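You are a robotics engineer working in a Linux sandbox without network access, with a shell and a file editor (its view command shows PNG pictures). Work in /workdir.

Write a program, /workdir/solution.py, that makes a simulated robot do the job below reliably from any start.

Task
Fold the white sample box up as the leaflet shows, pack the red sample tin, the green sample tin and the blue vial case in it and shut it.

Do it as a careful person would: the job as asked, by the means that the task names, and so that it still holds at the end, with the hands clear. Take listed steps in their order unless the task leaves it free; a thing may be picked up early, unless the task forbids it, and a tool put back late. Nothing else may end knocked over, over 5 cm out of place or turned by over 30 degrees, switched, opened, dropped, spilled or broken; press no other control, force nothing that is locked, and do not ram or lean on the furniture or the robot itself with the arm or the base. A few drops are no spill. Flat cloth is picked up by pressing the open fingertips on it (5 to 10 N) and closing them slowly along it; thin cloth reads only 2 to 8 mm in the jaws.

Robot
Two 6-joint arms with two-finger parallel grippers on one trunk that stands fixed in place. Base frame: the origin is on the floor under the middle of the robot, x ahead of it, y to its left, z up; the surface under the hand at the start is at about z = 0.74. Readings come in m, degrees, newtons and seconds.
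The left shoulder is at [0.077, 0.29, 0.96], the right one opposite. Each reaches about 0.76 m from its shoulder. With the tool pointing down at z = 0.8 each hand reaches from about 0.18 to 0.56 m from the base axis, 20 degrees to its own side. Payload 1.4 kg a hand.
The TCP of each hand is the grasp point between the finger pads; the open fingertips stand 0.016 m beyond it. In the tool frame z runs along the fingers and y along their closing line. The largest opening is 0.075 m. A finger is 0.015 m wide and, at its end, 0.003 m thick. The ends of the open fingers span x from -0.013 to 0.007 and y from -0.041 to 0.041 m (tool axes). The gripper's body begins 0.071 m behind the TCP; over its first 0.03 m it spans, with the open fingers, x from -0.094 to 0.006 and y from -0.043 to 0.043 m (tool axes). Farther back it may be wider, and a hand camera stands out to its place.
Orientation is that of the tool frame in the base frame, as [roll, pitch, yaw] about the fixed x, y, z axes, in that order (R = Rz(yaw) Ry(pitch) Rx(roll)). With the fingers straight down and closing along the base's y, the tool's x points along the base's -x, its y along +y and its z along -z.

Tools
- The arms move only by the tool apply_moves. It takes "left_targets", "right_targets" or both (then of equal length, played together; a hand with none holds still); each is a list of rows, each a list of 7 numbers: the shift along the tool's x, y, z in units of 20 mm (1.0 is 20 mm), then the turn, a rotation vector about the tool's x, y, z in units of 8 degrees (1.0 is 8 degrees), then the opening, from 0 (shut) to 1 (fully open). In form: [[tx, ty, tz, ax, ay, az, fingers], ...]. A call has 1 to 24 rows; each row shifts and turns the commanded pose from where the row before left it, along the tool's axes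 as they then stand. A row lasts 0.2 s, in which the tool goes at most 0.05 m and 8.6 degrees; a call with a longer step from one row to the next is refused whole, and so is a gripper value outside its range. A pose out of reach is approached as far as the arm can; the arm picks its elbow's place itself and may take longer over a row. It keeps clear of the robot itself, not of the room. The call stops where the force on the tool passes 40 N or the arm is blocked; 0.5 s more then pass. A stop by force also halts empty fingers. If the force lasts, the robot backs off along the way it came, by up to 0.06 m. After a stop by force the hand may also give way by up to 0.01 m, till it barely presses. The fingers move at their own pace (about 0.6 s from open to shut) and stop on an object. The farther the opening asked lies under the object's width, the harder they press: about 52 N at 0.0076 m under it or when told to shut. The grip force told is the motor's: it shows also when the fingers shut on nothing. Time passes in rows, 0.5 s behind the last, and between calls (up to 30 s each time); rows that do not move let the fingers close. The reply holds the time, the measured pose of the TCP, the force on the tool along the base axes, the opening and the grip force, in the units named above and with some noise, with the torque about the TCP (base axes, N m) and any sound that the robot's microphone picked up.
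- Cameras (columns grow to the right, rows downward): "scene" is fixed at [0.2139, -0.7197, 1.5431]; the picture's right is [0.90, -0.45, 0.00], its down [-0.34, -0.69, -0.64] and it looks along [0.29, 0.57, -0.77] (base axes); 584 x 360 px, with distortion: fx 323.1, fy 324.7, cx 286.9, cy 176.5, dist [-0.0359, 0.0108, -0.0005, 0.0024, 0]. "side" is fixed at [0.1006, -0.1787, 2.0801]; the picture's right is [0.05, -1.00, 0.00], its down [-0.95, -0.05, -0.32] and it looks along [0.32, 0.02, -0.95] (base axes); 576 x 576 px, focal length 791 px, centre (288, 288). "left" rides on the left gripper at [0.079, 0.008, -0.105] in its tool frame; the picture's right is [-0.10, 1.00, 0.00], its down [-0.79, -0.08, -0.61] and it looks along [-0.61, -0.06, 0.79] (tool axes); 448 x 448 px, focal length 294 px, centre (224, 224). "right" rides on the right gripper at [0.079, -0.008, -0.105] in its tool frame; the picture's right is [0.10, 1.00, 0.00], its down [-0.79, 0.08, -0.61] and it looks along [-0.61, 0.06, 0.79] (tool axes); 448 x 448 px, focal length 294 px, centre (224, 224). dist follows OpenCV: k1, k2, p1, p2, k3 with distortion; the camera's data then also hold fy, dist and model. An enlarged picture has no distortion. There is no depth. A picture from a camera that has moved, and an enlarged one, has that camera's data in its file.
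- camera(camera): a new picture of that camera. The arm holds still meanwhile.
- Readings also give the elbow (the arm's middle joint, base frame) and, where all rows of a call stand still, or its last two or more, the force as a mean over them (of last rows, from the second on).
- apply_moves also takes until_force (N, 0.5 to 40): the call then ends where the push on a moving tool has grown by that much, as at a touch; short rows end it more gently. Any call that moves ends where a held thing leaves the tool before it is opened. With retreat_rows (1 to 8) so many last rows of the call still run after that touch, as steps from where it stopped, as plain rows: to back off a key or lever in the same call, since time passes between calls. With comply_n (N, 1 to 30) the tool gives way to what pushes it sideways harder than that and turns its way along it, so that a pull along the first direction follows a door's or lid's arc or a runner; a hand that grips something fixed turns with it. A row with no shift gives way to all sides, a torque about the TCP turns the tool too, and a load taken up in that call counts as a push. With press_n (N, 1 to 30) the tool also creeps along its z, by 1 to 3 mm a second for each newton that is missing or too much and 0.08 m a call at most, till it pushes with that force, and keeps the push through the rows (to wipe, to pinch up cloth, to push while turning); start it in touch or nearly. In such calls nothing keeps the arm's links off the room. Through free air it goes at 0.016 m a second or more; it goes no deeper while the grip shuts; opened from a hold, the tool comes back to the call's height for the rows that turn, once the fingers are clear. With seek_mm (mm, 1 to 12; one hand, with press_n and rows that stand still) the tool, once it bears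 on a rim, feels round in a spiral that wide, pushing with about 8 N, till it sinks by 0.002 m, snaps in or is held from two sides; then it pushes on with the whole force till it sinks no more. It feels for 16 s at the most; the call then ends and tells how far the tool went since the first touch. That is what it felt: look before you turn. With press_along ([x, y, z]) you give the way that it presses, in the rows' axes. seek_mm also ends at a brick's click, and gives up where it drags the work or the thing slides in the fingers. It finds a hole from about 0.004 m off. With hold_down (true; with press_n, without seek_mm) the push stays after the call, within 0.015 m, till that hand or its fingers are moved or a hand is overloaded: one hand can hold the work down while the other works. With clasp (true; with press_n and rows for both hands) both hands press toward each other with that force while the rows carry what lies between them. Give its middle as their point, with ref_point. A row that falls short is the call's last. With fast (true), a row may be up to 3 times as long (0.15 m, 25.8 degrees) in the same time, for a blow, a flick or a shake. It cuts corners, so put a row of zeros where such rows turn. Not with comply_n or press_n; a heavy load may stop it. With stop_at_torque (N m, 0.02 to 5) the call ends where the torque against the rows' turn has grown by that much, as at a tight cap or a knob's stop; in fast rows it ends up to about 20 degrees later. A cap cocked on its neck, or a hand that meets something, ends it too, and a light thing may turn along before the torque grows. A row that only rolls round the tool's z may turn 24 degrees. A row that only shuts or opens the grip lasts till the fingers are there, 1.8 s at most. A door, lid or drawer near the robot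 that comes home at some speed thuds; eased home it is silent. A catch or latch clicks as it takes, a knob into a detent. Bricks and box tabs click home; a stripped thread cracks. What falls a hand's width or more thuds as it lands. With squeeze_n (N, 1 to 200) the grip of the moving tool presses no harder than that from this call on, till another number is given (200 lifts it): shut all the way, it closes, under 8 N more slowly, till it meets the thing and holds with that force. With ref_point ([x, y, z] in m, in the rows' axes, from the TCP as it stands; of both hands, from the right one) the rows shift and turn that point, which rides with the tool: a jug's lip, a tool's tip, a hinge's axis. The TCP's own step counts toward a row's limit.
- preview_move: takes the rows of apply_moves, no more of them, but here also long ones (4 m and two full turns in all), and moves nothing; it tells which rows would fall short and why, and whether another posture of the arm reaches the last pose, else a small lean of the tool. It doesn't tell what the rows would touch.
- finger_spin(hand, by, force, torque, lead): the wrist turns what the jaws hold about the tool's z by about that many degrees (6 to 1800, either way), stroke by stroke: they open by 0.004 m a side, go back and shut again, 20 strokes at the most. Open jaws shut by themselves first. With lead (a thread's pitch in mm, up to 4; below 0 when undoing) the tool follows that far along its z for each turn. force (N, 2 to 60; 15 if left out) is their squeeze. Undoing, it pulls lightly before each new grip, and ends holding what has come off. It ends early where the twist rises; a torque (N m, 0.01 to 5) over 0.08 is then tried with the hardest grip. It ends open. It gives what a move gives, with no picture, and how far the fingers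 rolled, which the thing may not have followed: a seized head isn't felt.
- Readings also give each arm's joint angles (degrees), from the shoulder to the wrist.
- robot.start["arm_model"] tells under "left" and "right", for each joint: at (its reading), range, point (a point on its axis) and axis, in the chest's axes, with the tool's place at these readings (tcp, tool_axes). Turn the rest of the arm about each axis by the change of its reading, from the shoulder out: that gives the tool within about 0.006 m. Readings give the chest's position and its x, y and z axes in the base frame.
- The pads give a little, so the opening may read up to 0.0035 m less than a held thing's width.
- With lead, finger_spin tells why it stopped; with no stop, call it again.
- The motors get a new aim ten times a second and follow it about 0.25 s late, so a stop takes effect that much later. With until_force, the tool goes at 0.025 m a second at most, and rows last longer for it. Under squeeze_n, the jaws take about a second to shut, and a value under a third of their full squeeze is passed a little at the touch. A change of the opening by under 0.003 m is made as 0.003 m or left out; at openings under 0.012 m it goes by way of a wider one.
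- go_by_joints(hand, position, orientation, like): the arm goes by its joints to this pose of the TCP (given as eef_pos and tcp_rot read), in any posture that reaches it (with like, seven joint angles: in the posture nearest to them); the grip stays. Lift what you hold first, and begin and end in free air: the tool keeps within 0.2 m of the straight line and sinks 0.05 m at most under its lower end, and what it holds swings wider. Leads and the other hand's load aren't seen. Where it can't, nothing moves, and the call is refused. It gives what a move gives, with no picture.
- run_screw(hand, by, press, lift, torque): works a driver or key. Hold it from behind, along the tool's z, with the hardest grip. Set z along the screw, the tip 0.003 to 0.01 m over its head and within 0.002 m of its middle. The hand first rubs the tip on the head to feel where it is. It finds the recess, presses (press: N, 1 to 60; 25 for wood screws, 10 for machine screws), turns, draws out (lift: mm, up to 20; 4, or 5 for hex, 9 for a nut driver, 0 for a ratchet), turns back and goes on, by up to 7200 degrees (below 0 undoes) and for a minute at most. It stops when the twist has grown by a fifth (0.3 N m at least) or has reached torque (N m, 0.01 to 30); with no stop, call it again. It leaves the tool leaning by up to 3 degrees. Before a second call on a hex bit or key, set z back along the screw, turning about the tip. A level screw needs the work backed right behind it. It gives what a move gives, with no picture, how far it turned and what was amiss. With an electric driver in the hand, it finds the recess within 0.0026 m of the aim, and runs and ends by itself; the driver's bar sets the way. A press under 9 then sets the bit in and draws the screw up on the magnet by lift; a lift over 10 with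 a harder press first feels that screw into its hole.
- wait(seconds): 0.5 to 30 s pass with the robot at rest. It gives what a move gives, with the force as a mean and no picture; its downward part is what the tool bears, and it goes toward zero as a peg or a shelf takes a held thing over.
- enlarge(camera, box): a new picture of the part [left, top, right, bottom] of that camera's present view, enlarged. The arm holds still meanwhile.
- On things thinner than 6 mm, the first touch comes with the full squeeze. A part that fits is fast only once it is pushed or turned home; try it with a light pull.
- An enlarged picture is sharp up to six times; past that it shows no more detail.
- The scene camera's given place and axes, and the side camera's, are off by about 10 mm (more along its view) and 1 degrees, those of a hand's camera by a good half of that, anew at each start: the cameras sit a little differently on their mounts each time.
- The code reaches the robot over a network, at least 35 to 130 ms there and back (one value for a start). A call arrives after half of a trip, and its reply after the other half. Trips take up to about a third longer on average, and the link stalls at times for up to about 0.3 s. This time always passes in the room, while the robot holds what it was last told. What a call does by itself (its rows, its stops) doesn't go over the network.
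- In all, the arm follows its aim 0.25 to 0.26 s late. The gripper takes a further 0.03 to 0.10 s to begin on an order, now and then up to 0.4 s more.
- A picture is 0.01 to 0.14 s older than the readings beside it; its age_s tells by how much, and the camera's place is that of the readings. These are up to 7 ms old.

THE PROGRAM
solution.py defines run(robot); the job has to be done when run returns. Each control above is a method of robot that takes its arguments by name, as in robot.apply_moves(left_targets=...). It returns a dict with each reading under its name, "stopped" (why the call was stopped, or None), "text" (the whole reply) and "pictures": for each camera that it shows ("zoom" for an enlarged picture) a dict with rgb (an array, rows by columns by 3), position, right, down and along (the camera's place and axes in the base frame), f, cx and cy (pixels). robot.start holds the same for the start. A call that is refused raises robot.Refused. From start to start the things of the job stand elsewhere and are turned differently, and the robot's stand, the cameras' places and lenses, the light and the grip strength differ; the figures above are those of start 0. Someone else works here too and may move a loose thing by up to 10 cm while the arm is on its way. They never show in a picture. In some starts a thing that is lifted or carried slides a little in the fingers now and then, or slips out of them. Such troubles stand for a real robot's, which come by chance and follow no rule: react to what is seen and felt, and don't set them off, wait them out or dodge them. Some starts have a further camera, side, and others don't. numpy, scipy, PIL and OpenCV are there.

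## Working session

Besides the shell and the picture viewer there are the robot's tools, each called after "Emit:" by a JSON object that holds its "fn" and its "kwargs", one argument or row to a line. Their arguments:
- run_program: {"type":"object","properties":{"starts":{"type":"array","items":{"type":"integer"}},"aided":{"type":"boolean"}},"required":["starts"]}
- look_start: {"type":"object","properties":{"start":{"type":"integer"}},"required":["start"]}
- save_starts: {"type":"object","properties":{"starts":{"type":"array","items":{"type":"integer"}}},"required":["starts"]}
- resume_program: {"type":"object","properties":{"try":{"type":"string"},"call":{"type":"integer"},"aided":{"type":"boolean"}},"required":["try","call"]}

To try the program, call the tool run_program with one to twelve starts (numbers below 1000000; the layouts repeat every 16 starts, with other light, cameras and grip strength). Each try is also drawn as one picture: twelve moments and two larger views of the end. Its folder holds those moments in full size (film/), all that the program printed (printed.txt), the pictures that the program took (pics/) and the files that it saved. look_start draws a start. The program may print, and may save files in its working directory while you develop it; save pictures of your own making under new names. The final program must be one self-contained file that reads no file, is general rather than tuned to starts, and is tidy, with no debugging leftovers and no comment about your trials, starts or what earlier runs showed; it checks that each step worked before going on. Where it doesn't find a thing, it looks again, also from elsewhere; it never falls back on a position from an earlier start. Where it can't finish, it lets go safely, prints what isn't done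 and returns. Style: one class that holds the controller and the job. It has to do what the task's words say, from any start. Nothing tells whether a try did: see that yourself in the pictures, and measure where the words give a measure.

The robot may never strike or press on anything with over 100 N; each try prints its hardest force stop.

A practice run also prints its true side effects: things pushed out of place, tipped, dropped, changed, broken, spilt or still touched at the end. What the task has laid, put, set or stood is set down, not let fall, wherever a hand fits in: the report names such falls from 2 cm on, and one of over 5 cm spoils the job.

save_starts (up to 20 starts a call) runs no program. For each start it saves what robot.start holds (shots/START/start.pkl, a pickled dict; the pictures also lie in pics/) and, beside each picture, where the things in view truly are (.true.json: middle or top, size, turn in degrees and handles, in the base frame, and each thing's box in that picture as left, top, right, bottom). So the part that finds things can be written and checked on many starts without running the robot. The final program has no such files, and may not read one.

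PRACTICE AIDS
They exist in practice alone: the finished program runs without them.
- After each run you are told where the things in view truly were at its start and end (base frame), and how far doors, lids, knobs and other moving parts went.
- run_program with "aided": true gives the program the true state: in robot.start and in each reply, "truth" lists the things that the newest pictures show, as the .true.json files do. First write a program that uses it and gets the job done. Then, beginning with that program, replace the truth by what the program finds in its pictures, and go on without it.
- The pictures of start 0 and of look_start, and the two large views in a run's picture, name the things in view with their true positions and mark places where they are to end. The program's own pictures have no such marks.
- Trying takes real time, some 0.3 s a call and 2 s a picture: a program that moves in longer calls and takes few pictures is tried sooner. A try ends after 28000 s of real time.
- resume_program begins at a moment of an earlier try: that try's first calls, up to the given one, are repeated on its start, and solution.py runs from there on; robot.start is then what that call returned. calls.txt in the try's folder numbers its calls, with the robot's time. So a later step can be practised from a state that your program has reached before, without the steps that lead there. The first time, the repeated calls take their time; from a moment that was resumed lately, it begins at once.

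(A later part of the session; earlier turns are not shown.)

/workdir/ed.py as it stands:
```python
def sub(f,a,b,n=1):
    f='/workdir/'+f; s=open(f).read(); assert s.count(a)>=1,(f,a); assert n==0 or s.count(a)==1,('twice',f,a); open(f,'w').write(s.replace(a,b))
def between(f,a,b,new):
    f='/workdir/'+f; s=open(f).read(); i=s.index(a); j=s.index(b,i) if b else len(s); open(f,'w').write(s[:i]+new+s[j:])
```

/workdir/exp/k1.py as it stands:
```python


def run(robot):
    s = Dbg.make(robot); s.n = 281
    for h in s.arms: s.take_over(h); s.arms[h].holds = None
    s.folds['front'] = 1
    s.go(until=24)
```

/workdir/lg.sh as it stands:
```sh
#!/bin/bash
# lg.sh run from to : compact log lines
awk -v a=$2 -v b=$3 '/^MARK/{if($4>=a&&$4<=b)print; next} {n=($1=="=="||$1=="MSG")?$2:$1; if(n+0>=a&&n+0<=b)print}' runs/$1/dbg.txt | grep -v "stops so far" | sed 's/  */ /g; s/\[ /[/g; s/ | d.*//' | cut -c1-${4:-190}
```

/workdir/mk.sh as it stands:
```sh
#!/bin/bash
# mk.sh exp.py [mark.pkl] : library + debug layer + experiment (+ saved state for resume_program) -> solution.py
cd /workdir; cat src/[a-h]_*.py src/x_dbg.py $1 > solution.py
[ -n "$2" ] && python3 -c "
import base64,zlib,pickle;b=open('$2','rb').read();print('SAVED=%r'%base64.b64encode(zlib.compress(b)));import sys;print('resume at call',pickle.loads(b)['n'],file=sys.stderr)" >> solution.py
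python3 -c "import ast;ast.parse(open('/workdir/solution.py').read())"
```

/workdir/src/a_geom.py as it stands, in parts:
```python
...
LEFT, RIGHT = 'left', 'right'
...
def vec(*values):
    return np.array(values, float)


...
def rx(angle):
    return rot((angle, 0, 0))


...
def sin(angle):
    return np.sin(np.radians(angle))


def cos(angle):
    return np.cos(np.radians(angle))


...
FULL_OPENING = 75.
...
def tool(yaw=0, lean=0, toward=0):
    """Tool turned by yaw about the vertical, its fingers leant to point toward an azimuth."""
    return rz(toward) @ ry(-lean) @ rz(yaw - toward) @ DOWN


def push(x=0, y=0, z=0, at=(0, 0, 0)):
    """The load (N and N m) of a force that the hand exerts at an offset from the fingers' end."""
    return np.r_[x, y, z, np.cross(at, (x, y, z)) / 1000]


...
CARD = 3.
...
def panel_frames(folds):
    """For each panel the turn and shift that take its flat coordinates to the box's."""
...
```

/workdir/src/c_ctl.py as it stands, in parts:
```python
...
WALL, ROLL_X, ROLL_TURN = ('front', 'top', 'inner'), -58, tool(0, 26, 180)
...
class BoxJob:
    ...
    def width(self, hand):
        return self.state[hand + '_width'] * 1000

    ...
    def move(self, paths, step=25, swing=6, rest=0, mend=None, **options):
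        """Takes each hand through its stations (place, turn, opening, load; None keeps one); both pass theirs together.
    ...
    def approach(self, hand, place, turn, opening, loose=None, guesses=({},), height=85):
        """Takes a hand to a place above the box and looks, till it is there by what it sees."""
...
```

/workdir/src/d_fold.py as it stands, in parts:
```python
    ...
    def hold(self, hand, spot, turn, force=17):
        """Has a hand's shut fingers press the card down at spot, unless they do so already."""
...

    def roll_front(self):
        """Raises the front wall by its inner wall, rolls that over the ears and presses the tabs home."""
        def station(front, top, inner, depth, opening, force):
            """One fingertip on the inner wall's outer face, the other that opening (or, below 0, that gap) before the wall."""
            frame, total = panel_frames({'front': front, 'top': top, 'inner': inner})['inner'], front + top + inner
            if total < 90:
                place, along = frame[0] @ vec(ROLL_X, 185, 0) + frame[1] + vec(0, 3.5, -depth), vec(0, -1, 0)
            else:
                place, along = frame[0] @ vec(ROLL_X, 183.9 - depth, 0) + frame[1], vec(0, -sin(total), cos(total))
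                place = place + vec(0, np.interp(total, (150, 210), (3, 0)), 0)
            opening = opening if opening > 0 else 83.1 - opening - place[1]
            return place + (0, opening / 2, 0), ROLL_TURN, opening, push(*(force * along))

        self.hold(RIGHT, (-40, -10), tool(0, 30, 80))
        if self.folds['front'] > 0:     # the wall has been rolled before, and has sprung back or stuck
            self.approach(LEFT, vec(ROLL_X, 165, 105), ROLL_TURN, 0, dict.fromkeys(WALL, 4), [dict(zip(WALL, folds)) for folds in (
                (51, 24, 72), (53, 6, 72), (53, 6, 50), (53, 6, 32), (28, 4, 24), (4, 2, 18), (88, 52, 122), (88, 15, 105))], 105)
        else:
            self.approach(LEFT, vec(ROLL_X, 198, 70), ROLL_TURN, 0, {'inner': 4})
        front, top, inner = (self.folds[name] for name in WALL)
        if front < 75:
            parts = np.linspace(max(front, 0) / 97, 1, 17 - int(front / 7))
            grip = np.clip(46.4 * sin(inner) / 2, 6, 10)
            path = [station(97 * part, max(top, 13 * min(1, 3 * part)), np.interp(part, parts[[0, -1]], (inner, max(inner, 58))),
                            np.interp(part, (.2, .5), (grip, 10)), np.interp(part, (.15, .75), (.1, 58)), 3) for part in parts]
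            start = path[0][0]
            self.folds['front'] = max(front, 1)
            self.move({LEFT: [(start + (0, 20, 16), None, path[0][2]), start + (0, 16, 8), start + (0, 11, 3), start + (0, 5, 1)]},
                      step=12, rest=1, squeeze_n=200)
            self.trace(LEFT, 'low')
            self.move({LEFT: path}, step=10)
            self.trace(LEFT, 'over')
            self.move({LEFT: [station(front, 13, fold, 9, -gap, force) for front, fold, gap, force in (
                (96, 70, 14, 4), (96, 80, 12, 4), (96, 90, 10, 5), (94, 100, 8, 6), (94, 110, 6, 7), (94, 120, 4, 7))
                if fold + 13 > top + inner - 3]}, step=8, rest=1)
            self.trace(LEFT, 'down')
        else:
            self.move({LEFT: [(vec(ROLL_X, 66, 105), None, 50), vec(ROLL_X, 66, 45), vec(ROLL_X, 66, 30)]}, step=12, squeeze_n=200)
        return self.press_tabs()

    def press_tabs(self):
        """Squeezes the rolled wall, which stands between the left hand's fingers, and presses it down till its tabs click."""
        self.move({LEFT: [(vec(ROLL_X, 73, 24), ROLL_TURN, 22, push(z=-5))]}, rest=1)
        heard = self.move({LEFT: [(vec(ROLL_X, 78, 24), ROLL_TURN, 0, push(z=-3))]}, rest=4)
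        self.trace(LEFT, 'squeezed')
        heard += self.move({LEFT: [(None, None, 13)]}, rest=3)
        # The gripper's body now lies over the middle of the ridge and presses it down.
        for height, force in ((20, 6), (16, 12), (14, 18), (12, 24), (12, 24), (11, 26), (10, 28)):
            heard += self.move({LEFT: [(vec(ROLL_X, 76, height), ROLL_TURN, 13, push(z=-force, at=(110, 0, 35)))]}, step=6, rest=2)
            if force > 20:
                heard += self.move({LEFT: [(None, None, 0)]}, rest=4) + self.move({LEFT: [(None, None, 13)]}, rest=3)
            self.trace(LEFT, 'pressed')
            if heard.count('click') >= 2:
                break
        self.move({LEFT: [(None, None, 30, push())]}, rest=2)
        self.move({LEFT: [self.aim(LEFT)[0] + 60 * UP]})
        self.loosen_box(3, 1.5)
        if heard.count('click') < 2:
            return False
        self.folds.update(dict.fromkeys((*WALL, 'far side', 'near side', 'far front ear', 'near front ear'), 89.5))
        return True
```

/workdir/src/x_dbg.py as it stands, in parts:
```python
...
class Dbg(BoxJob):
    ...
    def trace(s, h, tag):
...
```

```bash
cd /workdir && python3 - <<'E'
exec(open('ed.py').read())
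between('src/d_fold.py',"    def roll_front(self):","    def press_tabs(self):",'''    def roll_front(self):
        """Raises the front wall, rolls its inner wall over the ears and presses the tabs home."""
        self.hold(RIGHT, (-40, -10), tool(0, 30, 80))
        if self.folds['front'] > 0:     # the wall has been rolled before, and has sprung back or stuck
            self.approach(LEFT, vec(ROLL_X, 165, 105), ROLL_TURN, 0, dict.fromkeys(WALL, 4), [dict(zip(WALL, folds)) for folds in (
                (51, 24, 72), (53, 6, 72), (53, 6, 50), (53, 6, 32), (28, 4, 24), (4, 2, 18), (88, 52, 122), (88, 15, 105))], 105)
        else:
            self.approach(LEFT, vec(ROLL_X, 198, 70), ROLL_TURN, 0, {'inner': 4})
        front, top, inner = (self.folds[name] for name in WALL)
        self.folds['front'] = max(front, 1)
        if top + inner < 55:
            self.tumble_wall(max(front, 0), inner)
        else:
            self.embrace_wall(front)
        return self.press_tabs()

    def tumble_wall(self, raised, lifted):
        """Pushes on the lifted inner wall, which raises the front wall first and then goes over and down."""
        def station(front, top, inner, depth, opening, force):
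            """One fingertip on the inner wall's outer face, the other that opening (or, below 0, that gap) before the wall."""
            frame, total = panel_frames({'front': front, 'top': top, 'inner': inner})['inner'], front + top + inner
            if total < 90:
                place, along = frame[0] @ vec(ROLL_X, 185, 0) + frame[1] + vec(0, 3.5, -depth), vec(0, -1, 0)
            else:
                place, along = frame[0] @ vec(ROLL_X, 183.9 - depth, 0) + frame[1], vec(0, -sin(total), cos(total))
                place = place + vec(0, np.interp(total, (150, 210), (3, 0)), 0)
            opening = opening if opening > 0 else 83.1 - opening - place[1]
            return place + (0, opening / 2, 0), ROLL_TURN, opening, push(*(force * along))

        parts, grip = np.linspace(raised / 97, 1, 17), np.clip(46.4 * sin(lifted) / 2, 6, 10)
        path = [station(97 * part, 13 * min(1, 3 * part), np.interp(part, parts[[0, -1]], (lifted, 58)),
                        np.interp(part, (.2, .5), (grip, 10)), np.interp(part, (.15, .75), (.1, 58)), 3) for part in parts]
        start = path[0][0]
        self.move({LEFT: [(start + (0, 20, 16), None, path[0][2]), start + (0, 16, 8), start + (0, 11, 3), start + (0, 5, 1)]},
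                  step=12, rest=1, squeeze_n=200)
        self.trace(LEFT, 'low')
        self.move({LEFT: path}, step=10)
        self.trace(LEFT, 'over')
        self.move({LEFT: [station(front, 13, inner, 9, -gap, force) for front, inner, gap, force in (
            (96, 70, 14, 4), (96, 80, 12, 4), (96, 90, 10, 5), (94, 100, 8, 6), (94, 110, 6, 7), (94, 120, 4, 7))]}, step=8, rest=1)
        self.trace(LEFT, 'down')

    def embrace_wall(self, raised):
        """One fingertip holds the front wall upright while the other brings the already bent inner wall down."""
        def station(front, tilt, opening, force, press=0):
            along, inward, span = rx(front)[:, 1], rx(front)[:, 2], vec(0, -cos(tilt), sin(tilt))
            return (vec(ROLL_X, 81.6, CARD / 2) + 28 * along - CARD / 2 * inward + opening / 2 * span, rx(-tilt) @ ROLL_TURN, opening,
                    push(*(force * inward), at=-opening / 2 * span) + push(z=-press, at=opening / 2 * span))

        start = station(raised, 42, FULL_OPENING, 0)
        self.move({LEFT: [(start[0] + rx(raised) @ (0, away, -gap), *start[1:3]) for away, gap in ((60, 12), (25, 12), (6, 8), (0, 3))]},
                  step=15, rest=1, squeeze_n=200)
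        self.trace(LEFT, 'low')
        self.move({LEFT: [station(front, 42, FULL_OPENING, 4) for front in np.linspace(raised, 92, 6)]}, step=10)
        self.move({LEFT: [station(92, 42, 60, 4), station(92, 36, 54, 4)]}, rest=1)
        self.trace(LEFT, 'over')
        self.move({LEFT: [station(92, tilt, opening, 3, press) for tilt, opening, press in (
            (30, 50, 1), (24, 47, 2), (18, 44, 3), (12, 41, 4), (6, 38, 5), (0, 34, 6))]}, step=8, rest=1)
        self.trace(LEFT, 'down')

''')
sub('src/d_fold.py','''        heard += self.move({LEFT: [(None, None, 13)]}, rest=3)
        # The gripper's body now lies over the middle of the ridge and presses it down.
        for height, force in ((20, 6), (16, 12), (14, 18), (12, 24), (12, 24), (11, 26), (10, 28)):
''','''        doubled = self.width(LEFT) < 14
        heard += self.move({LEFT: [(None, None, max(13, self.width(LEFT)))]}, rest=3)
        # The gripper's body now lies over the middle of the ridge and presses it down.
        for height, force in ((20, 6), (16, 12), (14, 18), (12, 24), (12, 24), (11, 26), (10, 27)) if doubled else ():
''')
sub('src/d_fold.py',"self.move({LEFT: [(None, None, 30, push())]}, rest=2)","self.move({LEFT: [(None, None, self.width(LEFT) + 18, push())]}, rest=2)")
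E
./mk.sh exp/k1.py runs/070_start0/mark_23.pkl
```

```text
resume at call 261
```

Emit:
{"fn": "resume_program", "kwargs": {
  "try": "070_start0",
  "call": 281,
  "aided": true
}}

```text
start 0: the program ran to its end; ended at 591 s after 23 calls; force stops 0; side effects: shipper is still touched; picture: runs/072_start0/film.png
truly, at the start (base frame, m): white sample box middle [0.515, -0.199, 0.741], turned 166.0 degrees; red sample tin middle [0.554, 0.121, 0.75], turned 42.0 degrees; white sample box inside top [0.515, -0.201, 0.743], turned 166.0 degrees; green sample tin middle [0.47, 0.084, 0.75], turned 9.0 degrees; blue vial case middle [0.654, 0.147, 0.75], turned -45.0 degrees; white sample box right side middle [0.407, -0.172, 0.741], turned to 0.0 degrees (shut 90.0, open 0.0); white sample box right front ear middle [0.434, -0.068, 0.741], turned to -0.0 degrees (shut 90.0, open 0.0); white sample box right back ear middle [0.382, -0.274, 0.741], turned to 0.0 degrees (shut 90.0, open 0.0); white sample box front wall middle [0.541, -0.096, 0.741], turned to -0.0 degrees (shut 90.0, open 0.0); white sample box wall top middle [0.548, -0.069, 0.741], turned to -0.0 degrees (shut 90.0, open 0.0); white sample box inner wall middle [0.555, -0.042, 0.741], turned to 0.0 degrees (shut 90.0, open 0.0); white sample box back wall middle [0.489, -0.302, 0.741], turned to -0.0 degrees (shut 90.0, open 0.0); white sample box right lid wing middle [0.366, -0.378, 0.741], turned to 0.0 degrees (shut 90.0, open 0.0); white sample box lid middle [0.464, -0.4, 0.741], turned to 0.0 degrees (shut 90.0, open 0.0); white sample box left side middle [0.623, -0.226, 0.741], turned to 0.0 degrees (shut 90.0, open 0.0); white sample box left front ear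 middle [0.649, -0.122, 0.741], turned to -0.0 degrees (shut 90.0, open 0.0)
truly, at the end (base frame, m): white sample box middle [0.413, -0.013, 0.741], turned -178.0 degrees; red sample tin middle [0.517, 0.227, 0.75], turned 42.0 degrees; white sample box inside top [0.413, -0.014, 0.743], turned -178.0 degrees; green sample tin middle [0.359, 0.251, 0.75], turned 8.0 degrees; blue vial case middle [0.654, 0.147, 0.75], turned -45.0 degrees; white sample box right side middle [0.327, -0.016, 0.766], turned to 90.7 degrees (shut 90.0, open 0.0); white sample box right back ear middle [0.357, -0.092, 0.766], turned to 92.1 degrees (shut 90.0, open 0.0); white sample box wall top middle [0.41, 0.066, 0.791], turned to 88.6 degrees (shut 90.0, open 0.0); white sample box right front ear middle [0.353, 0.064, 0.766], turned to 89.6 degrees (shut 90.0, open 0.0); white sample box inner wall middle [0.41, 0.062, 0.767], turned to 90.6 degrees (shut 90.0, open 0.0); white sample box front wall middle [0.41, 0.069, 0.766], turned to 89.4 degrees (shut 90.0, open 0.0); white sample box back wall middle [0.417, -0.119, 0.741], turned to 0.1 degrees (shut 90.0, open 0.0); white sample box left back ear middle [0.475, -0.088, 0.766], turned to 90.7 degrees (shut 90.0, open 0.0); white sample box left side middle [0.5, -0.009, 0.766], turned to 89.3 degrees (shut 90.0, open 0.0); white sample box lid middle [0.421, -0.22, 0.742], turned to -0.1 degrees (shut 90.0, open 0.0); white sample box right lid wing middle [0.321, -0.227, 0.749], turned to 22.0 degrees (shut 90.0, open 0.0)
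truly, parts that move: white sample box right side turns from 90 (shut) to 0 (open) degrees: 0 at the start, 0 to 90.8 on the way, 90.7 at the end; white sample box right front ear turns from 90 (shut) to 0 (open) degrees: -0 at the start, -0 to 90.3 on the way, 89.6 at the end; white sample box right back ear turns from 90 (shut) to 0 (open) degrees: 0 at the start, 0 to 92.2 on the way, 92.1 at the end; white sample box front wall turns from 90 (shut) to 0 (open) degrees: -0 at the start, -0 to 90.6 on the way, 89.4 at the end; white sample box wall top turns from 90 (shut) to 0 (open) degrees: -0 at the start, -0 to 89.9 on the way, 88.6 at the end; white sample box inner wall turns from 90 (shut) to 0 (open) degrees: 0 at the start, 0 to 123.4 on the way, 90.6 at the end; white sample box back wall turns from 90 (shut) to 0 (open) degrees: -0 at the start, -0 to 0.1 on the way, 0.1 at the end; white sample box right lid wing turns from 90 (shut) to 0 (open) degrees: 0 at the start, 0 to 22 on the way, 22 at the end
DONE t=591 nbe=92 | d [ 1.7 -2.1 -2.4 -0.2] t0
```

```bash
cd /workdir && ./lg.sh 072_start0 280 400 200
```

```text
MARK 23 call 283 t=550
== 283 t=550 roll the front wall over the ears fs=88 front=51 inner=72 nbe=92 top=24
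286 look r ok 119 - 89 dp [0.8 -0.9 -0.5] dr [-0.2 -0.1 0.3] 
289 look l ok 41 - 55 dp [1.2 -1.3 0.6] dr [-0.5 -0.3 0.3] front=51(9, 2) top=24(0, 0) inner=72(23, 39)
290 low l [-58.7 76.1 44.2] e [-0.7 1.2 -1.2] r [0.2 0. -0.2] F [-4.7 1.8 2. ] w 74.8 g 0 fs=88 front=51 inner=72 nbe=92 top=24
292 over l [-58.1 60. 46.8] e [-0.9 -1.9 2.4] r [-0.8 0.6 0.3] F [-4.3 5. 1.5] w 54.3 g 1 fs=88 inner=72 nbe=92 top=24
293 down l [-55.3 63.2 24. ] e [2.7 -2. -5.5] r [-0. -0.8 0.6] F [-6.3 4.7 6.1] w 33.7 g 0 fs=88 inner=104 nbe=92 top=39
295 squeezed l [-55.3 77.5 23.4] e [2.7 -0.5 -0.6] r [0.3 -0.9 -0.6] F [4.3 -5.6 1.4] w 8.1 g 51 fs=88 inner=123 nbe=92 top=56
297 pressed l [-55.5 77.9 23.2] e [1.6 -0.6 2.7] r [0.1 -0.4 -0.6] F [-7.7 4.1 8.9] w 11.4 g 5 fs=88 inner=122 nbe=92 top=52
298 pressed l [-56. 76.8 21.8] e [2. 0.8 5.8] r [0.3 -0.5 -0.8] F [-5.3 4.3 17.1] w 11.4 g 4 fs=88 inner=120 nbe=92 top=54
299 pressed l [-56.9 76.6 19.8] e [0.6 1. 5.6] r [0.4 -0.3 -1. ] F [1.7 0.3 23.1] w 11.4 g 5 fs=88 inner=116 nbe=92 top=60
 MSG 302 heard: click, click
302 pressed l [-58.1 76.8 13.7] e [-0.1 0.8 1.7] r [0.3 -0.3 -0.6] F [1.5 -0.2 28.3] w 12.8 g 0 nbe=92
MARK 24 call 304 t=591
```

```bash
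cd /workdir
./mk.sh exp/all.py && grep -c "def embrace_wall" solution.py && tail -3 solution.py
```

```text
1

def run(robot):
    Dbg.make(robot).go()
```

Emit:
{"fn": "run_program", "kwargs": {
  "starts": [2,4,8,9,7,12],
  "aided": true
}}

```text
start 2: the program ran to its end; ended at 935 s after 448 calls; force stops 2, the hardest at 40 N; side effects: none; picture: runs/073_start2/film.png
truly, at the start (base frame, m): white sample box middle [0.46, -0.203, 0.741], turned -164.0 degrees; red sample tin middle [0.646, 0.112, 0.75], turned 94.0 degrees; white sample box inside top [0.461, -0.204, 0.743], turned -164.0 degrees; green sample tin middle [0.484, 0.089, 0.75], turned -5.0 degrees; blue vial case middle [0.637, -0.03, 0.75], turned 124.0 degrees; white sample box right side middle [0.353, -0.233, 0.741], turned to 0.0 degrees (shut 90.0, open 0.0); white sample box right front ear middle [0.324, -0.13, 0.741], turned to -0.0 degrees (shut 90.0, open 0.0); white sample box right back ear middle [0.382, -0.335, 0.741], turned to 0.0 degrees (shut 90.0, open 0.0); white sample box front wall middle [0.431, -0.1, 0.741], turned to -0.0 degrees (shut 90.0, open 0.0); white sample box wall top middle [0.423, -0.074, 0.741], turned to -0.0 degrees (shut 90.0, open 0.0); white sample box inner wall middle [0.416, -0.047, 0.741], turned to 0.0 degrees (shut 90.0, open 0.0); white sample box back wall middle [0.489, -0.305, 0.741], turned to -0.0 degrees (shut 90.0, open 0.0); white sample box left side middle [0.567, -0.172, 0.741], turned to 0.0 degrees (shut 90.0, open 0.0); white sample box right lid wing middle [0.421, -0.433, 0.741], turned to 0.0 degrees (shut 90.0, open 0.0); white sample box left front ear middle [0.537, -0.069, 0.741],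 turned to -0.0 degrees (shut 90.0, open 0.0); white sample box lid middle [0.517, -0.402, 0.741], turned to 0.0 degrees (shut 90.0, open 0.0)
truly, at the end (base frame, m): white sample box middle [0.404, -0.027, 0.741], turned 179.0 degrees; red sample tin middle [0.373, 0.001, 0.753], turned -3.0 degrees; white sample box inside top [0.404, -0.029, 0.743], turned 179.0 degrees; green sample tin middle [0.374, -0.056, 0.753], turned -100.0 degrees; blue vial case middle [0.437, -0.013, 0.753], turned 89.0 degrees; white sample box wall top middle [0.406, 0.052, 0.791], turned to 89.7 degrees (shut 90.0, open 0.0); white sample box front wall middle [0.406, 0.055, 0.766], turned to 89.4 degrees (shut 90.0, open 0.0); white sample box lid flap middle [0.405, 0.043, 0.772], turned to 87.5 degrees (shut 90.0, open 0.0); white sample box inner wall middle [0.405, 0.048, 0.766], turned to 89.5 degrees (shut 90.0, open 0.0); white sample box right front ear middle [0.348, 0.053, 0.766], turned to 89.6 degrees (shut 90.0, open 0.0); white sample box left front ear middle [0.463, 0.05, 0.766], turned to 89.6 degrees (shut 90.0, open 0.0); white sample box lid middle [0.404, -0.034, 0.791], turned to 92.1 degrees (shut 90.0, open 0.0); white sample box right lid wing middle [0.321, -0.029, 0.772], turned to 87.9 degrees (shut 90.0, open 0.0); white sample box left lid wing middle [0.483, -0.032, 0.772], turned to 97.7 degrees (shut 90.0, open 0.0); white sample box right side middle [0.318, -0.025, 0.766], turned to 90.0 degrees (shut 90.0, open 0.0); white sample box left side middle [0.49, -0.029, 0.766], turned to 90.0 degrees (shut 90.0, open 0.0)
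truly, parts that move: white sample box right side turns from 90 (shut) to 0 (open) degrees: 0 at the start, 0 to 159.4 on the way, 90 at the end; white sample box right front ear turns from 90 (shut) to 0 (open) degrees: -0 at the start, -73.6 to 154 on the way, 89.6 at the end; white sample box right back ear turns from 90 (shut) to 0 (open) degrees: 0 at the start, -73.5 to 160.1 on the way, 89.5 at the end; white sample box front wall turns from 90 (shut) to 0 (open) degrees: -0 at the start, -0.7 to 90.7 on the way, 89.4 at the end; white sample box wall top turns from 90 (shut) to 0 (open) degrees: -0 at the start, -0.4 to 90.1 on the way, 89.7 at the end; white sample box inner wall turns from 90 (shut) to 0 (open) degrees: 0 at the start, 0 to 137.7 on the way, 89.5 at the end; white sample box back wall turns from 90 (shut) to 0 (open) degrees: -0 at the start, -2.4 to 90.6 on the way, 88.9 at the end; white sample box left side turns from 90 (shut) to 0 (open) degrees: 0 at the start, 0 to 160.4 on the way, 90 at the end
  36 slide the blank to the left MISHAP a move was cut short (stopped in row 10 (right hand): the force on the tool passed its limit at 40 N (the readings are from after the stop); th
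  42 again: slide the blank to the left
  134 break the crease of the far wing MISHAP a move was cut short (stopped in row 3 (right hand): the force on the tool passed its limit at 40 N (the readings are from after the stop); the
  140 again: break the crease of the far wing
  300 fold the near wing MISHAP the hand does not get to its place
  306 again: fold the near wing
DONE t=928 fw=98 flap=88 lid=92 nw=88 | d [ -0.3 -15.6 -2.8 -1.8] t0

start 4: the program ran to its end; ended at 884 s after 440 calls; force stops 2, the hardest at 40 N; side effects: none; picture: runs/073_start4/film.png
truly, at the start (base frame, m): white sample box middle [0.446, -0.243, 0.741], turned -157.0 degrees; red sample tin middle [0.398, 0.11, 0.75], turned -48.0 degrees; white sample box inside top [0.446, -0.244, 0.743], turned -157.0 degrees; green sample tin middle [0.448, 0.02, 0.75], turned 75.0 degrees; blue vial case middle [0.649, 0.095, 0.75], turned 64.0 degrees; white sample box right front ear middle [0.301, -0.187, 0.741], turned to -0.0 degrees (shut 90.0, open 0.0); white sample box inner wall middle [0.382, -0.094, 0.741], turned to 0.0 degrees (shut 90.0, open 0.0); white sample box wall top middle [0.393, -0.119, 0.741], turned to -0.0 degrees (shut 90.0, open 0.0); white sample box front wall middle [0.404, -0.145, 0.741], turned to -0.0 degrees (shut 90.0, open 0.0); white sample box right side middle [0.343, -0.286, 0.741], turned to 0.0 degrees (shut 90.0, open 0.0); white sample box left front ear middle [0.506, -0.1, 0.741], turned to -0.0 degrees (shut 90.0, open 0.0); white sample box right back ear middle [0.385, -0.383, 0.741], turned to 0.0 degrees (shut 90.0, open 0.0); white sample box back wall middle [0.487, -0.34, 0.741], turned to -0.0 degrees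 (shut 90.0, open 0.0); white sample box left side middle [0.548, -0.199, 0.741], turned to 0.0 degrees (shut 90.0, open 0.0); white sample box left back ear middle [0.589, -0.296, 0.741], turned to 0.0 degrees (shut 90.0, open 0.0); white sample box right lid wing middle [0.435, -0.476, 0.741], turned to 0.0 degrees (shut 90.0, open 0.0)
truly, at the end (base frame, m): white sample box middle [0.394, -0.016, 0.741], turned -180.0 degrees; red sample tin middle [0.362, 0.013, 0.753], turned -134.0 degrees; blue vial case middle [0.425, -0.004, 0.753], turned -89.0 degrees; white sample box wall top middle [0.393, 0.063, 0.791], turned to 89.2 degrees (shut 90.0, open 0.0); white sample box front wall middle [0.393, 0.066, 0.766], turned to 89.4 degrees (shut 90.0, open 0.0); white sample box lid flap middle [0.393, 0.054, 0.769], turned to 86.6 degrees (shut 90.0, open 0.0); white sample box inner wall middle [0.393, 0.059, 0.766], turned to 89.9 degrees (shut 90.0, open 0.0); white sample box right front ear middle [0.336, 0.062, 0.766], turned to 89.6 degrees (shut 90.0, open 0.0); white sample box left front ear middle [0.45, 0.063, 0.766], turned to 89.6 degrees (shut 90.0, open 0.0); white sample box lid middle [0.394, -0.023, 0.79], turned to 93.1 degrees (shut 90.0, open 0.0); white sample box right lid wing middle [0.314, -0.02, 0.771], turned to 98.3 degrees (shut 90.0, open 0.0); white sample box left lid wing middle [0.473, -0.019, 0.771], turned to 97.5 degrees (shut 90.0, open 0.0); white sample box right side middle [0.307, -0.016, 0.766], turned to 90.2 degrees (shut 90.0, open 0.0); white sample box left side middle [0.48, -0.015, 0.766], turned to 90.2 degrees (shut 90.0, open 0.0); white sample box back wall middle [0.394, -0.098, 0.766], turned to 87.5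 degrees (shut 90.0, open 0.0); white sample box left back ear middle [0.453, -0.094, 0.766], turned to 89.4 degrees (shut 90.0, open 0.0)
truly, parts that move: white sample box right front ear turns from 90 (shut) to 0 (open) degrees: -0 at the start, -72.5 to 152.7 on the way, 89.6 at the end; white sample box inner wall turns from 90 (shut) to 0 (open) degrees: 0 at the start, -0.1 to 138.3 on the way, 89.9 at the end; white sample box wall top turns from 90 (shut) to 0 (open) degrees: -0 at the start, -0.8 to 90.2 on the way, 89.2 at the end; white sample box front wall turns from 90 (shut) to 0 (open) degrees: -0 at the start, -0.6 to 90.7 on the way, 89.4 at the end; white sample box right side turns from 90 (shut) to 0 (open) degrees: 0 at the start, 0 to 159.1 on the way, 90.2 at the end; white sample box left front ear turns from 90 (shut) to 0 (open) degrees: -0 at the start, -77.1 to 151 on the way, 89.6 at the end; white sample box right back ear turns from 90 (shut) to 0 (open) degrees: 0 at the start, -72.5 to 159.8 on the way, 89.5 at the end; white sample box back wall turns from 90 (shut) to 0 (open) degrees: -0 at the start, -1.3 to 90.5 on the way, 87.5 at the end
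  55 raise the near side MISHAP a move was cut short (right hand out of reach, approached as far as the arm can: row 16 (row 16: the arm would meet the robot's body; short by 
  61 again: raise the near side
  72 raise the near side MISHAP a move was cut short (stopped in row 7 (right hand): the force on the tool passed its limit at 40 N (the readings are from after the stop); the
  78 again: raise the near side
  154 break the crease of the flap MISHAP a move was cut short (stopped in row 5 (right hand): the force on the tool passed its limit at 40 N (the readings are from after the stop); the
  160 again: break the crease of the flap
  307 again: fold the near wing
DONE t=877 fw=98 flap=87 lid=93 nw=98 | d [-0.8 -2.5 -2.2 -0.9] t0

start 8: the program ran to its end; ended at 871 s after 436 calls; force stops 1, the hardest at 40 N; side effects: none; picture: runs/073_start8/film.png
truly, at the start (base frame, m): white sample box middle [0.507, -0.041, 0.741], turned -151.0 degrees; red sample tin middle [0.384, 0.182, 0.75], turned 111.0 degrees; white sample box inside top [0.508, -0.043, 0.743], turned -151.0 degrees; green sample tin middle [0.413, 0.282, 0.75], turned 154.0 degrees; blue vial case middle [0.551, 0.266, 0.75], turned -39.0 degrees; white sample box right front ear middle [0.358, -0.002, 0.741], turned to -0.0 degrees (shut 90.0, open 0.0); white sample box inner wall middle [0.428, 0.099, 0.741], turned to 0.0 degrees (shut 90.0, open 0.0); white sample box right side middle [0.41, -0.096, 0.741], turned to 0.0 degrees (shut 90.0, open 0.0); white sample box wall top middle [0.441, 0.076, 0.741], turned to -0.0 degrees (shut 90.0, open 0.0); white sample box front wall middle [0.455, 0.051, 0.741], turned to -0.0 degrees (shut 90.0, open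 0.0); white sample box left front ear middle [0.551, 0.107, 0.741], turned to -0.0 degrees (shut 90.0, open 0.0); white sample box right back ear middle [0.462, -0.188, 0.741], turned to 0.0 degrees (shut 90.0, open 0.0); white sample box back wall middle [0.559, -0.134, 0.741], turned to -0.0 degrees (shut 90.0, open 0.0); white sample box left side middle [0.604, 0.013, 0.741], turned to 0.0 degrees (shut 90.0, open 0.0); white sample box right lid wing middle [0.522, -0.274, 0.741], turned to 0.0 degrees (shut 90.0, open 0.0); white sample box lid middle [0.608, -0.222, 0.741], turned to 0.0 degrees (shut 90.0, open 0.0)
truly, at the end (base frame, m): white sample box middle [0.404, -0.001, 0.741], turned -175.0 degrees; red sample tin middle [0.371, 0.025, 0.753], turned 23.0 degrees; white sample box inside top [0.404, -0.003, 0.743], turned -175.0 degrees; green sample tin middle [0.378, -0.034, 0.753], turned 63.0 degrees; blue vial case middle [0.433, 0.008, 0.753], turned -86.0 degrees; white sample box lid flap middle [0.421, -0.224, 0.896], turned to 66.5 degrees (shut 90.0, open 0.0); white sample box left side middle [0.49, 0.006, 0.766], turned to 90.3 degrees (shut 90.0, open 0.0); white sample box wall top middle [0.398, 0.077, 0.791], turned to 88.9 degrees (shut 90.0, open 0.0); white sample box inner wall middle [0.398, 0.073, 0.766], turned to 90.2 degrees (shut 90.0, open 0.0); white sample box left front ear middle [0.455, 0.081, 0.766], turned to 89.6 degrees (shut 90.0, open 0.0); white sample box front wall middle [0.397, 0.08, 0.766], turned to 89.4 degrees (shut 90.0, open 0.0); white sample box left back ear middle [0.469, -0.075, 0.766], turned to 89.8 degrees (shut 90.0, open 0.0); white sample box right front ear middle [0.341, 0.072,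 0.766], turned to 89.6 degrees (shut 90.0, open 0.0); white sample box right side middle [0.318, -0.008, 0.766], turned to 90.3 degrees (shut 90.0, open 0.0); white sample box back wall middle [0.412, -0.103, 0.756], turned to 34.7 degrees (shut 90.0, open 0.0); white sample box lid middle [0.418, -0.177, 0.823], turned to 10.0 degrees (shut 90.0, open 0.0)
truly, parts that move: white sample box right front ear turns from 90 (shut) to 0 (open) degrees: -0 at the start, -74.6 to 153.8 on the way, 89.6 at the end; white sample box inner wall turns from 90 (shut) to 0 (open) degrees: 0 at the start, 0 to 138.4 on the way, 90.2 at the end; white sample box right side turns from 90 (shut) to 0 (open) degrees: 0 at the start, 0 to 159.8 on the way, 90.3 at the end; white sample box wall top turns from 90 (shut) to 0 (open) degrees: -0 at the start, -1.3 to 90.1 on the way, 88.9 at the end; white sample box front wall turns from 90 (shut) to 0 (open) degrees: -0 at the start, -1.2 to 90.7 on the way, 89.4 at the end; white sample box left front ear turns from 90 (shut) to 0 (open) degrees: -0 at the start, -76 to 152.2 on the way, 89.6 at the end; white sample box right back ear turns from 90 (shut) to 0 (open) degrees: 0 at the start, -74.6 to 159.1 on the way, 88.6 at the end; white sample box back wall turns from 90 (shut) to 0 (open) degrees: -0 at the start, -1.2 to 90.5 on the way, 34.7 at the end
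  80 break the crease of the near wing MISHAP a move was cut short (stopped in row 5 (right hand): the force on the tool passed its limit at 40 N (the readings are from after the stop); the
  86 again: break the crease of the near wing
  247 roll the front wall over the ears MISHAP a move was cut short (stopped in row 4 (left hand): the arm was blocked; the commanded pose is now the measured one)
  252 again: roll the front wall over the ears
  286 fold the near wing MISHAP the hand does not get to its place
  292 again: fold the near wing
  311 again: fold the near wing
  408 pack the blue vial case MISHAP the box is not where it was
  416 again: pack the blue vial case
  416 pack the blue vial case MISHAP a pose is out of reach
  421 again: pack the blue vial case
  421 pack the blue vial case MISHAP a pose is out of reach
  426 again: pack the blue vial case
  426 pack the blue vial case MISHAP a pose is out of reach
FAILED 431 30 could not pack the blue vial case: a pose is out of reach back=35 flap=66 lid=10 | d [-7.2 15.2 -3.1 2.6] t0

start 9: the program ran to its end; ended at 360 s after 197 calls; force stops 4, the hardest at 40 N; side effects: none; picture: runs/073_start9/film.png
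truly, at the start (base frame, m): white sample box middle [0.389, -0.34, 0.741], turned 174.0 degrees; red sample tin middle [0.404, 0.111, 0.75], turned -51.0 degrees; white sample box inside top [0.389, -0.341, 0.743], turned 174.0 degrees; green sample tin middle [0.264, 0.038, 0.75], turned 5.0 degrees; blue vial case middle [0.509, 0.11, 0.75], turned -125.0 degrees; white sample box right front ear middle [0.29, -0.221, 0.741], turned to -0.0 degrees (shut 90.0, open 0.0); white sample box front wall middle [0.4, -0.234, 0.741], turned to -0.0 degrees (shut 90.0, open 0.0); white sample box wall top middle [0.403, -0.206, 0.741], turned to -0.0 degrees (shut 90.0, open 0.0); white sample box inner wall middle [0.406, -0.179, 0.741], turned to 0.0 degrees (shut 90.0, open 0.0); white sample box right side middle [0.278, -0.328, 0.741], turned to 0.0 degrees (shut 90.0, open 0.0); white sample box left front ear middle [0.51, -0.244, 0.741], turned to -0.0 degrees (shut 90.0, open 0.0); white sample box left side middle [0.5, -0.351, 0.741], turned to 0.0 degrees (shut 90.0, open 0.0); white sample box right back ear middle [0.268, -0.433, 0.741], turned to 0.0 degrees (shut 90.0, open 0.0); white sample box back wall middle [0.378, -0.445, 0.741], turned to -0.0 degrees (shut 90.0, open 0.0); white sample box left back ear middle [0.488, -0.456, 0.741], turned to 0.0 degrees (shut 90.0, open 0.0); box leaflet middle [0.719, -0.207, 0.873], turned -81.0 degrees
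truly, at the end (base frame, m): white sample box middle [0.409, -0.052, 0.741], turned -177.0 degrees; red sample tin middle [0.351, 0.249, 0.75], turned -46.0 degrees; white sample box inside top [0.41, -0.054, 0.743], turned -177.0 degrees; green sample tin middle [0.274, 0.25, 0.75], turned 12.0 degrees; blue vial case middle [0.436, 0.248, 0.75], turned -179.0 degrees; white sample box right side middle [0.298, -0.058, 0.742], turned to 1.4 degrees (shut 90.0, open 0.0); white sample box right back ear middle [0.304, -0.164, 0.742], turned to 0.7 degrees (shut 90.0, open 0.0); white sample box back wall middle [0.415, -0.159, 0.742], turned to 0.1 degrees (shut 90.0, open 0.0); white sample box right front ear middle [0.293, 0.049, 0.742], turned to 0.5 degrees (shut 90.0, open 0.0); white sample box right lid wing middle [0.319, -0.268, 0.742], turned to 0.1 degrees (shut 90.0, open 0.0); white sample box front wall middle [0.404, 0.054, 0.742], turned to 0.6 degrees (shut 90.0, open 0.0); white sample box left side middle [0.497, -0.048, 0.766], turned to 88.3 degrees (shut 90.0, open 0.0); white sample box lid middle [0.42, -0.259, 0.742], turned to -0.1 degrees (shut 90.0, open 0.0); white sample box wall top middle [0.403, 0.082, 0.742], turned to -0.0 degrees (shut 90.0, open 0.0); white sample box left back ear middle [0.52, -0.146, 0.765], turned to -41.1 degrees (shut 90.0, open 0.0); white sample box inner wall middle [0.401, 0.109, 0.742], turned to -0.1 degrees (shut 90.0, open 0.0)
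truly, parts that move: white sample box right front ear turns from 90 (shut) to 0 (open) degrees: -0 at the start, -0 to 0.7 on the way, 0.5 at the end; white sample box front wall turns from 90 (shut) to 0 (open) degrees: -0 at the start, -0.1 to 0.8 on the way, 0.6 at the end; white sample box wall top turns from 90 (shut) to 0 (open) degrees: -0 at the start, -0 to 1 on the way, -0 at the end; white sample box inner wall turns from 90 (shut) to 0 (open) degrees: 0 at the start, -0.1 to 0.1 on the way, -0.1 at the end; white sample box right side turns from 90 (shut) to 0 (open) degrees: 0 at the start, 0 to 2.4 on the way, 1.4 at the end; white sample box left front ear turns from 90 (shut) to 0 (open) degrees: -0 at the start, -77.7 to 0.4 on the way, -41.3 at the end; white sample box left side turns from 90 (shut) to 0 (open) degrees: 0 at the start, 0 to 160.7 on the way, 88.3 at the end; white sample box right back ear turns from 90 (shut) to 0 (open) degrees: 0 at the start, 0 to 0.8 on the way, 0.7 at the end
  114 break the crease of the near side MISHAP a move was cut short (stopped in row 6 (right hand): the force on the tool passed its limit at 40 N (the readings are from after the stop); the
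  120 again: break the crease of the near side
  124 break the crease of the near side MISHAP a move was cut short (stopped in row 5 (right hand): the force on the tool passed its limit at 40 N (the readings are from after the stop); the
  130 again: break the crease of the near side
  154 break the crease of the near side MISHAP a move was cut short (stopped in row 4 (right hand): the force on the tool passed its limit at 40 N (the readings are from after the stop); the
  160 again: break the crease of the near side
  185 break the crease of the near side MISHAP a move was cut short (stopped in row 5 (right hand): the force on the tool passed its limit at 40 N (the readings are from after the stop); the
FAILED 191 9 could not break the crease of the near side: a move was cut short (stopped in row 5 (right hand): the force on the tool passed its limit at 40 N (the readings are from after the stop); the commanded pose is now the measured one) fbe=-41 ns=1 | d [-5.9 5.2 -0.8 1.1] t0

start 7: the program ran to its end; ended at 850 s after 404 calls; force stops 1, the hardest at 40 N; side effects: none; picture: runs/073_start7/film.png
truly, at the start (base frame, m): white sample box middle [0.459, -0.033, 0.741], turned -174.0 degrees; red sample tin middle [0.415, 0.246, 0.75], turned 111.0 degrees; white sample box inside top [0.459, -0.035, 0.743], turned -174.0 degrees; green sample tin middle [0.63, 0.142, 0.75], turned 32.0 degrees; blue vial case middle [0.657, 0.014, 0.75], turned -66.0 degrees; white sample box inner wall middle [0.443, 0.128, 0.741], turned to 0.0 degrees (shut 90.0, open 0.0); white sample box right front ear middle [0.338, 0.063, 0.741], turned to -0.0 degrees (shut 90.0, open 0.0); white sample box wall top middle [0.446, 0.1, 0.741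], turned to -0.0 degrees (shut 90.0, open 0.0); white sample box front wall middle [0.449, 0.073, 0.741], turned to -0.0 degrees (shut 90.0, open 0.0); white sample box right lid wing middle [0.379, -0.253, 0.741], turned to 0.0 degrees (shut 90.0, open 0.0); white sample box right side middle [0.348, -0.044, 0.741], turned to 0.0 degrees (shut 90.0, open 0.0); white sample box left front ear middle [0.559, 0.085, 0.741], turned to -0.0 degrees (shut 90.0, open 0.0); white sample box lid flap middle [0.489, -0.335, 0.741], turned to 0.0 degrees (shut 90.0, open 0.0); white sample box lid middle [0.48, -0.239, 0.741], turned to 0.0 degrees (shut 90.0, open 0.0); white sample box right back ear middle [0.359, -0.149, 0.741], turned to 0.0 degrees (shut 90.0, open 0.0); white sample box left side middle [0.57, -0.022, 0.741], turned to 0.0 degrees (shut 90.0, open 0.0)
truly, at the end (base frame, m): white sample box middle [0.412, 0.002, 0.741], turned -178.0 degrees; red sample tin middle [0.377, 0.026, 0.753], turned 14.0 degrees; white sample box inside top [0.412, 0.0, 0.743], turned -178.0 degrees; green sample tin middle [0.382, -0.027, 0.753], turned -59.0 degrees; blue vial case middle [0.445, 0.017, 0.753], turned -89.0 degrees; white sample box wall top middle [0.409, 0.08, 0.791], turned to 87.9 degrees (shut 90.0, open 0.0); white sample box front wall middle [0.409, 0.084, 0.766], turned to 89.4 degrees (shut 90.0, open 0.0); white sample box lid flap middle [0.41, 0.073, 0.771], turned to 88.7 degrees (shut 90.0, open 0.0); white sample box inner wall middle [0.41, 0.077, 0.767], turned to 91.2 degrees (shut 90.0, open 0.0); white sample box left front ear middle [0.467, 0.082, 0.766], turned to 89.6 degrees (shut 90.0, open 0.0); white sample box right front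 ear middle [0.352, 0.079, 0.766], turned to 89.6 degrees (shut 90.0, open 0.0); white sample box lid middle [0.412, -0.004, 0.791], turned to 91.1 degrees (shut 90.0, open 0.0); white sample box right lid wing middle [0.332, -0.003, 0.772], turned to 97.5 degrees (shut 90.0, open 0.0); white sample box left lid wing middle [0.491, 0.001, 0.772], turned to 98.1 degrees (shut 90.0, open 0.0); white sample box right side middle [0.325, -0.001, 0.766], turned to 89.5 degrees (shut 90.0, open 0.0); white sample box left side middle [0.499, 0.004, 0.766], turned to 89.1 degrees (shut 90.0, open 0.0)
truly, parts that move: white sample box inner wall turns from 90 (shut) to 0 (open) degrees: 0 at the start, -0.1 to 129.6 on the way, 91.2 at the end; white sample box right front ear turns from 90 (shut) to 0 (open) degrees: -0 at the start, -72.8 to 153.5 on the way, 89.6 at the end; white sample box wall top turns from 90 (shut) to 0 (open) degrees: -0 at the start, -1.1 to 88.6 on the way, 87.9 at the end; white sample box front wall turns from 90 (shut) to 0 (open) degrees: -0 at the start, -0.5 to 90.7 on the way, 89.4 at the end; white sample box right lid wing turns from 90 (shut) to 0 (open) degrees: 0 at the start, 0 to 166.5 on the way, 97.5 at the end; white sample box right side turns from 90 (shut) to 0 (open) degrees: 0 at the start, 0 to 159.2 on the way, 89.5 at the end; white sample box left front ear turns from 90 (shut) to 0 (open) degrees: -0 at the start, -28.7 to 154.1 on the way, 89.6 at the end; white sample box lid flap turns from 90 (shut) to 0 (open) degrees: 0 at the start, 0 to 118.9 on the way, 88.7 at the end
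  93 break the crease of the far wing MISHAP a move was cut short (stopped in row 5 (right hand): the force on the tool passed its limit at 40 N (the readings are from after the stop); the
  99 again: break the crease of the far wing
  260 again: fold the near wing
  326 again: pack the red sample tin
DONE t=844 fw=98 flap=89 inner=91 lid=91 nw=98 top=88 | d [ 2.1 12.9 -3.  2. ] t0

start 12: the program ran to its end; ended at 945 s after 473 calls; force stops 1, the hardest at 40 N; side effects: none; picture: runs/073_start12/film.png
truly, at the start (base frame, m): white sample box middle [0.407, -0.133, 0.741], turned 153.0 degrees; red sample tin middle [0.34, 0.133, 0.75], turned -117.0 degrees; white sample box inside top [0.407, -0.134, 0.743], turned 153.0 degrees; green sample tin middle [0.512, 0.163, 0.75], turned -84.0 degrees; blue vial case middle [0.514, 0.268, 0.75], turned -65.0 degrees; white sample box right side middle [0.308, -0.083, 0.741], turned to 0.0 degrees (shut 90.0, open 0.0); white sample box right front ear middle [0.356, 0.013, 0.741], turned to -0.0 degrees (shut 90.0, open 0.0); white sample box right back ear middle [0.261, -0.178, 0.741], turned to 0.0 degrees (shut 90.0, open 0.0); white sample box front wall middle [0.455, -0.038, 0.741], turned to -0.0 degrees (shut 90.0, open 0.0); white sample box wall top middle [0.467, -0.013, 0.741], turned to -0.0 degrees (shut 90.0, open 0.0); white sample box back wall middle [0.36, -0.228, 0.741], turned to -0.0 degrees (shut 90.0, open 0.0); white sample box inner wall middle [0.48, 0.012, 0.741], turned to 0.0 degrees (shut 90.0, open 0.0); white sample box right lid wing middle [0.223, -0.276, 0.741], turned to 0.0 degrees (shut 90.0, open 0.0); white sample box lid middle [0.315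, -0.318, 0.741], turned to 0.0 degrees (shut 90.0, open 0.0); white sample box left side middle [0.507, -0.183, 0.741], turned to 0.0 degrees (shut 90.0, open 0.0); white sample box left front ear middle [0.555, -0.086, 0.741], turned to -0.0 degrees (shut 90.0, open 0.0)
truly, at the end (base frame, m): white sample box middle [0.399, -0.006, 0.741], turned -176.0 degrees; red sample tin middle [0.367, 0.021, 0.753], turned 147.0 degrees; white sample box inside top [0.399, -0.007, 0.743], turned -176.0 degrees; green sample tin middle [0.372, -0.037, 0.753], turned 166.0 degrees; blue vial case middle [0.434, 0.01, 0.753], turned -87.0 degrees; white sample box wall top middle [0.394, 0.073, 0.791], turned to 88.7 degrees (shut 90.0, open 0.0); white sample box lid flap middle [0.395, 0.064, 0.777], turned to 88.9 degrees (shut 90.0, open 0.0); white sample box front wall middle [0.394, 0.076, 0.766], turned to 89.4 degrees (shut 90.0, open 0.0); white sample box inner wall middle [0.394, 0.069, 0.767], turned to 90.4 degrees (shut 90.0, open 0.0); white sample box right front ear middle [0.337, 0.069, 0.766], turned to 89.6 degrees (shut 90.0, open 0.0); white sample box left front ear middle [0.451, 0.076, 0.766], turned to 89.6 degrees (shut 90.0, open 0.0); white sample box lid middle [0.399, -0.013, 0.794], turned to 90.3 degrees (shut 90.0, open 0.0); white sample box right lid wing middle [0.319, -0.014, 0.775], turned to 94.0 degrees (shut 90.0, open 0.0); white sample box left lid wing middle [0.479, -0.004, 0.775], turned to 95.6 degrees (shut 90.0, open 0.0); white sample box right side middle [0.313, -0.011, 0.766], turned to 90.3 degrees (shut 90.0, open 0.0); white sample box left side middle [0.485, 0.0, 0.766], turned to 90.2 degrees (shut 90.0, open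 0.0)
truly, parts that move: white sample box right side turns from 90 (shut) to 0 (open) degrees: 0 at the start, 0 to 159.6 on the way, 90.3 at the end; white sample box right front ear turns from 90 (shut) to 0 (open) degrees: -0 at the start, -74.1 to 154 on the way, 89.6 at the end; white sample box right back ear turns from 90 (shut) to 0 (open) degrees: 0 at the start, -74.1 to 160.5 on the way, 90 at the end; white sample box front wall turns from 90 (shut) to 0 (open) degrees: -0 at the start, -0.8 to 90.7 on the way, 89.4 at the end; white sample box wall top turns from 90 (shut) to 0 (open) degrees: -0 at the start, -0.3 to 89.3 on the way, 88.7 at the end; white sample box back wall turns from 90 (shut) to 0 (open) degrees: -0 at the start, -1.2 to 90.6 on the way, 90.4 at the end; white sample box inner wall turns from 90 (shut) to 0 (open) degrees: 0 at the start, -0.1 to 138.4 on the way, 90.4 at the end; white sample box right lid wing turns from 90 (shut) to 0 (open) degrees: 0 at the start, 0 to 165.1 on the way, 94 at the end
  10 find the blank MISHAP the camera does not make out its fingertips
  16 again: find the blank
  36 again: move the red sample tin out of the way
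  114 break the crease of the near wing MISHAP a move was cut short (stopped in row 2 (right hand): the force on the tool passed its limit at 40 N (the readings are from after the stop); the
  120 again: break the crease of the near wing
  241 again: fold in the far back ear
  318 fold the near wing MISHAP a move was cut short (right hand out of reach, approached as far as the arm can: row 16 (row 16: the arm would meet the robot's body; short by 
  324 again: fold the near wing
  348 again: fold the near wing
DONE t=938 fw=96 flap=89 lid=90 nw=94 | d [-7.1 0.1 -1.6 0.8] t0
```

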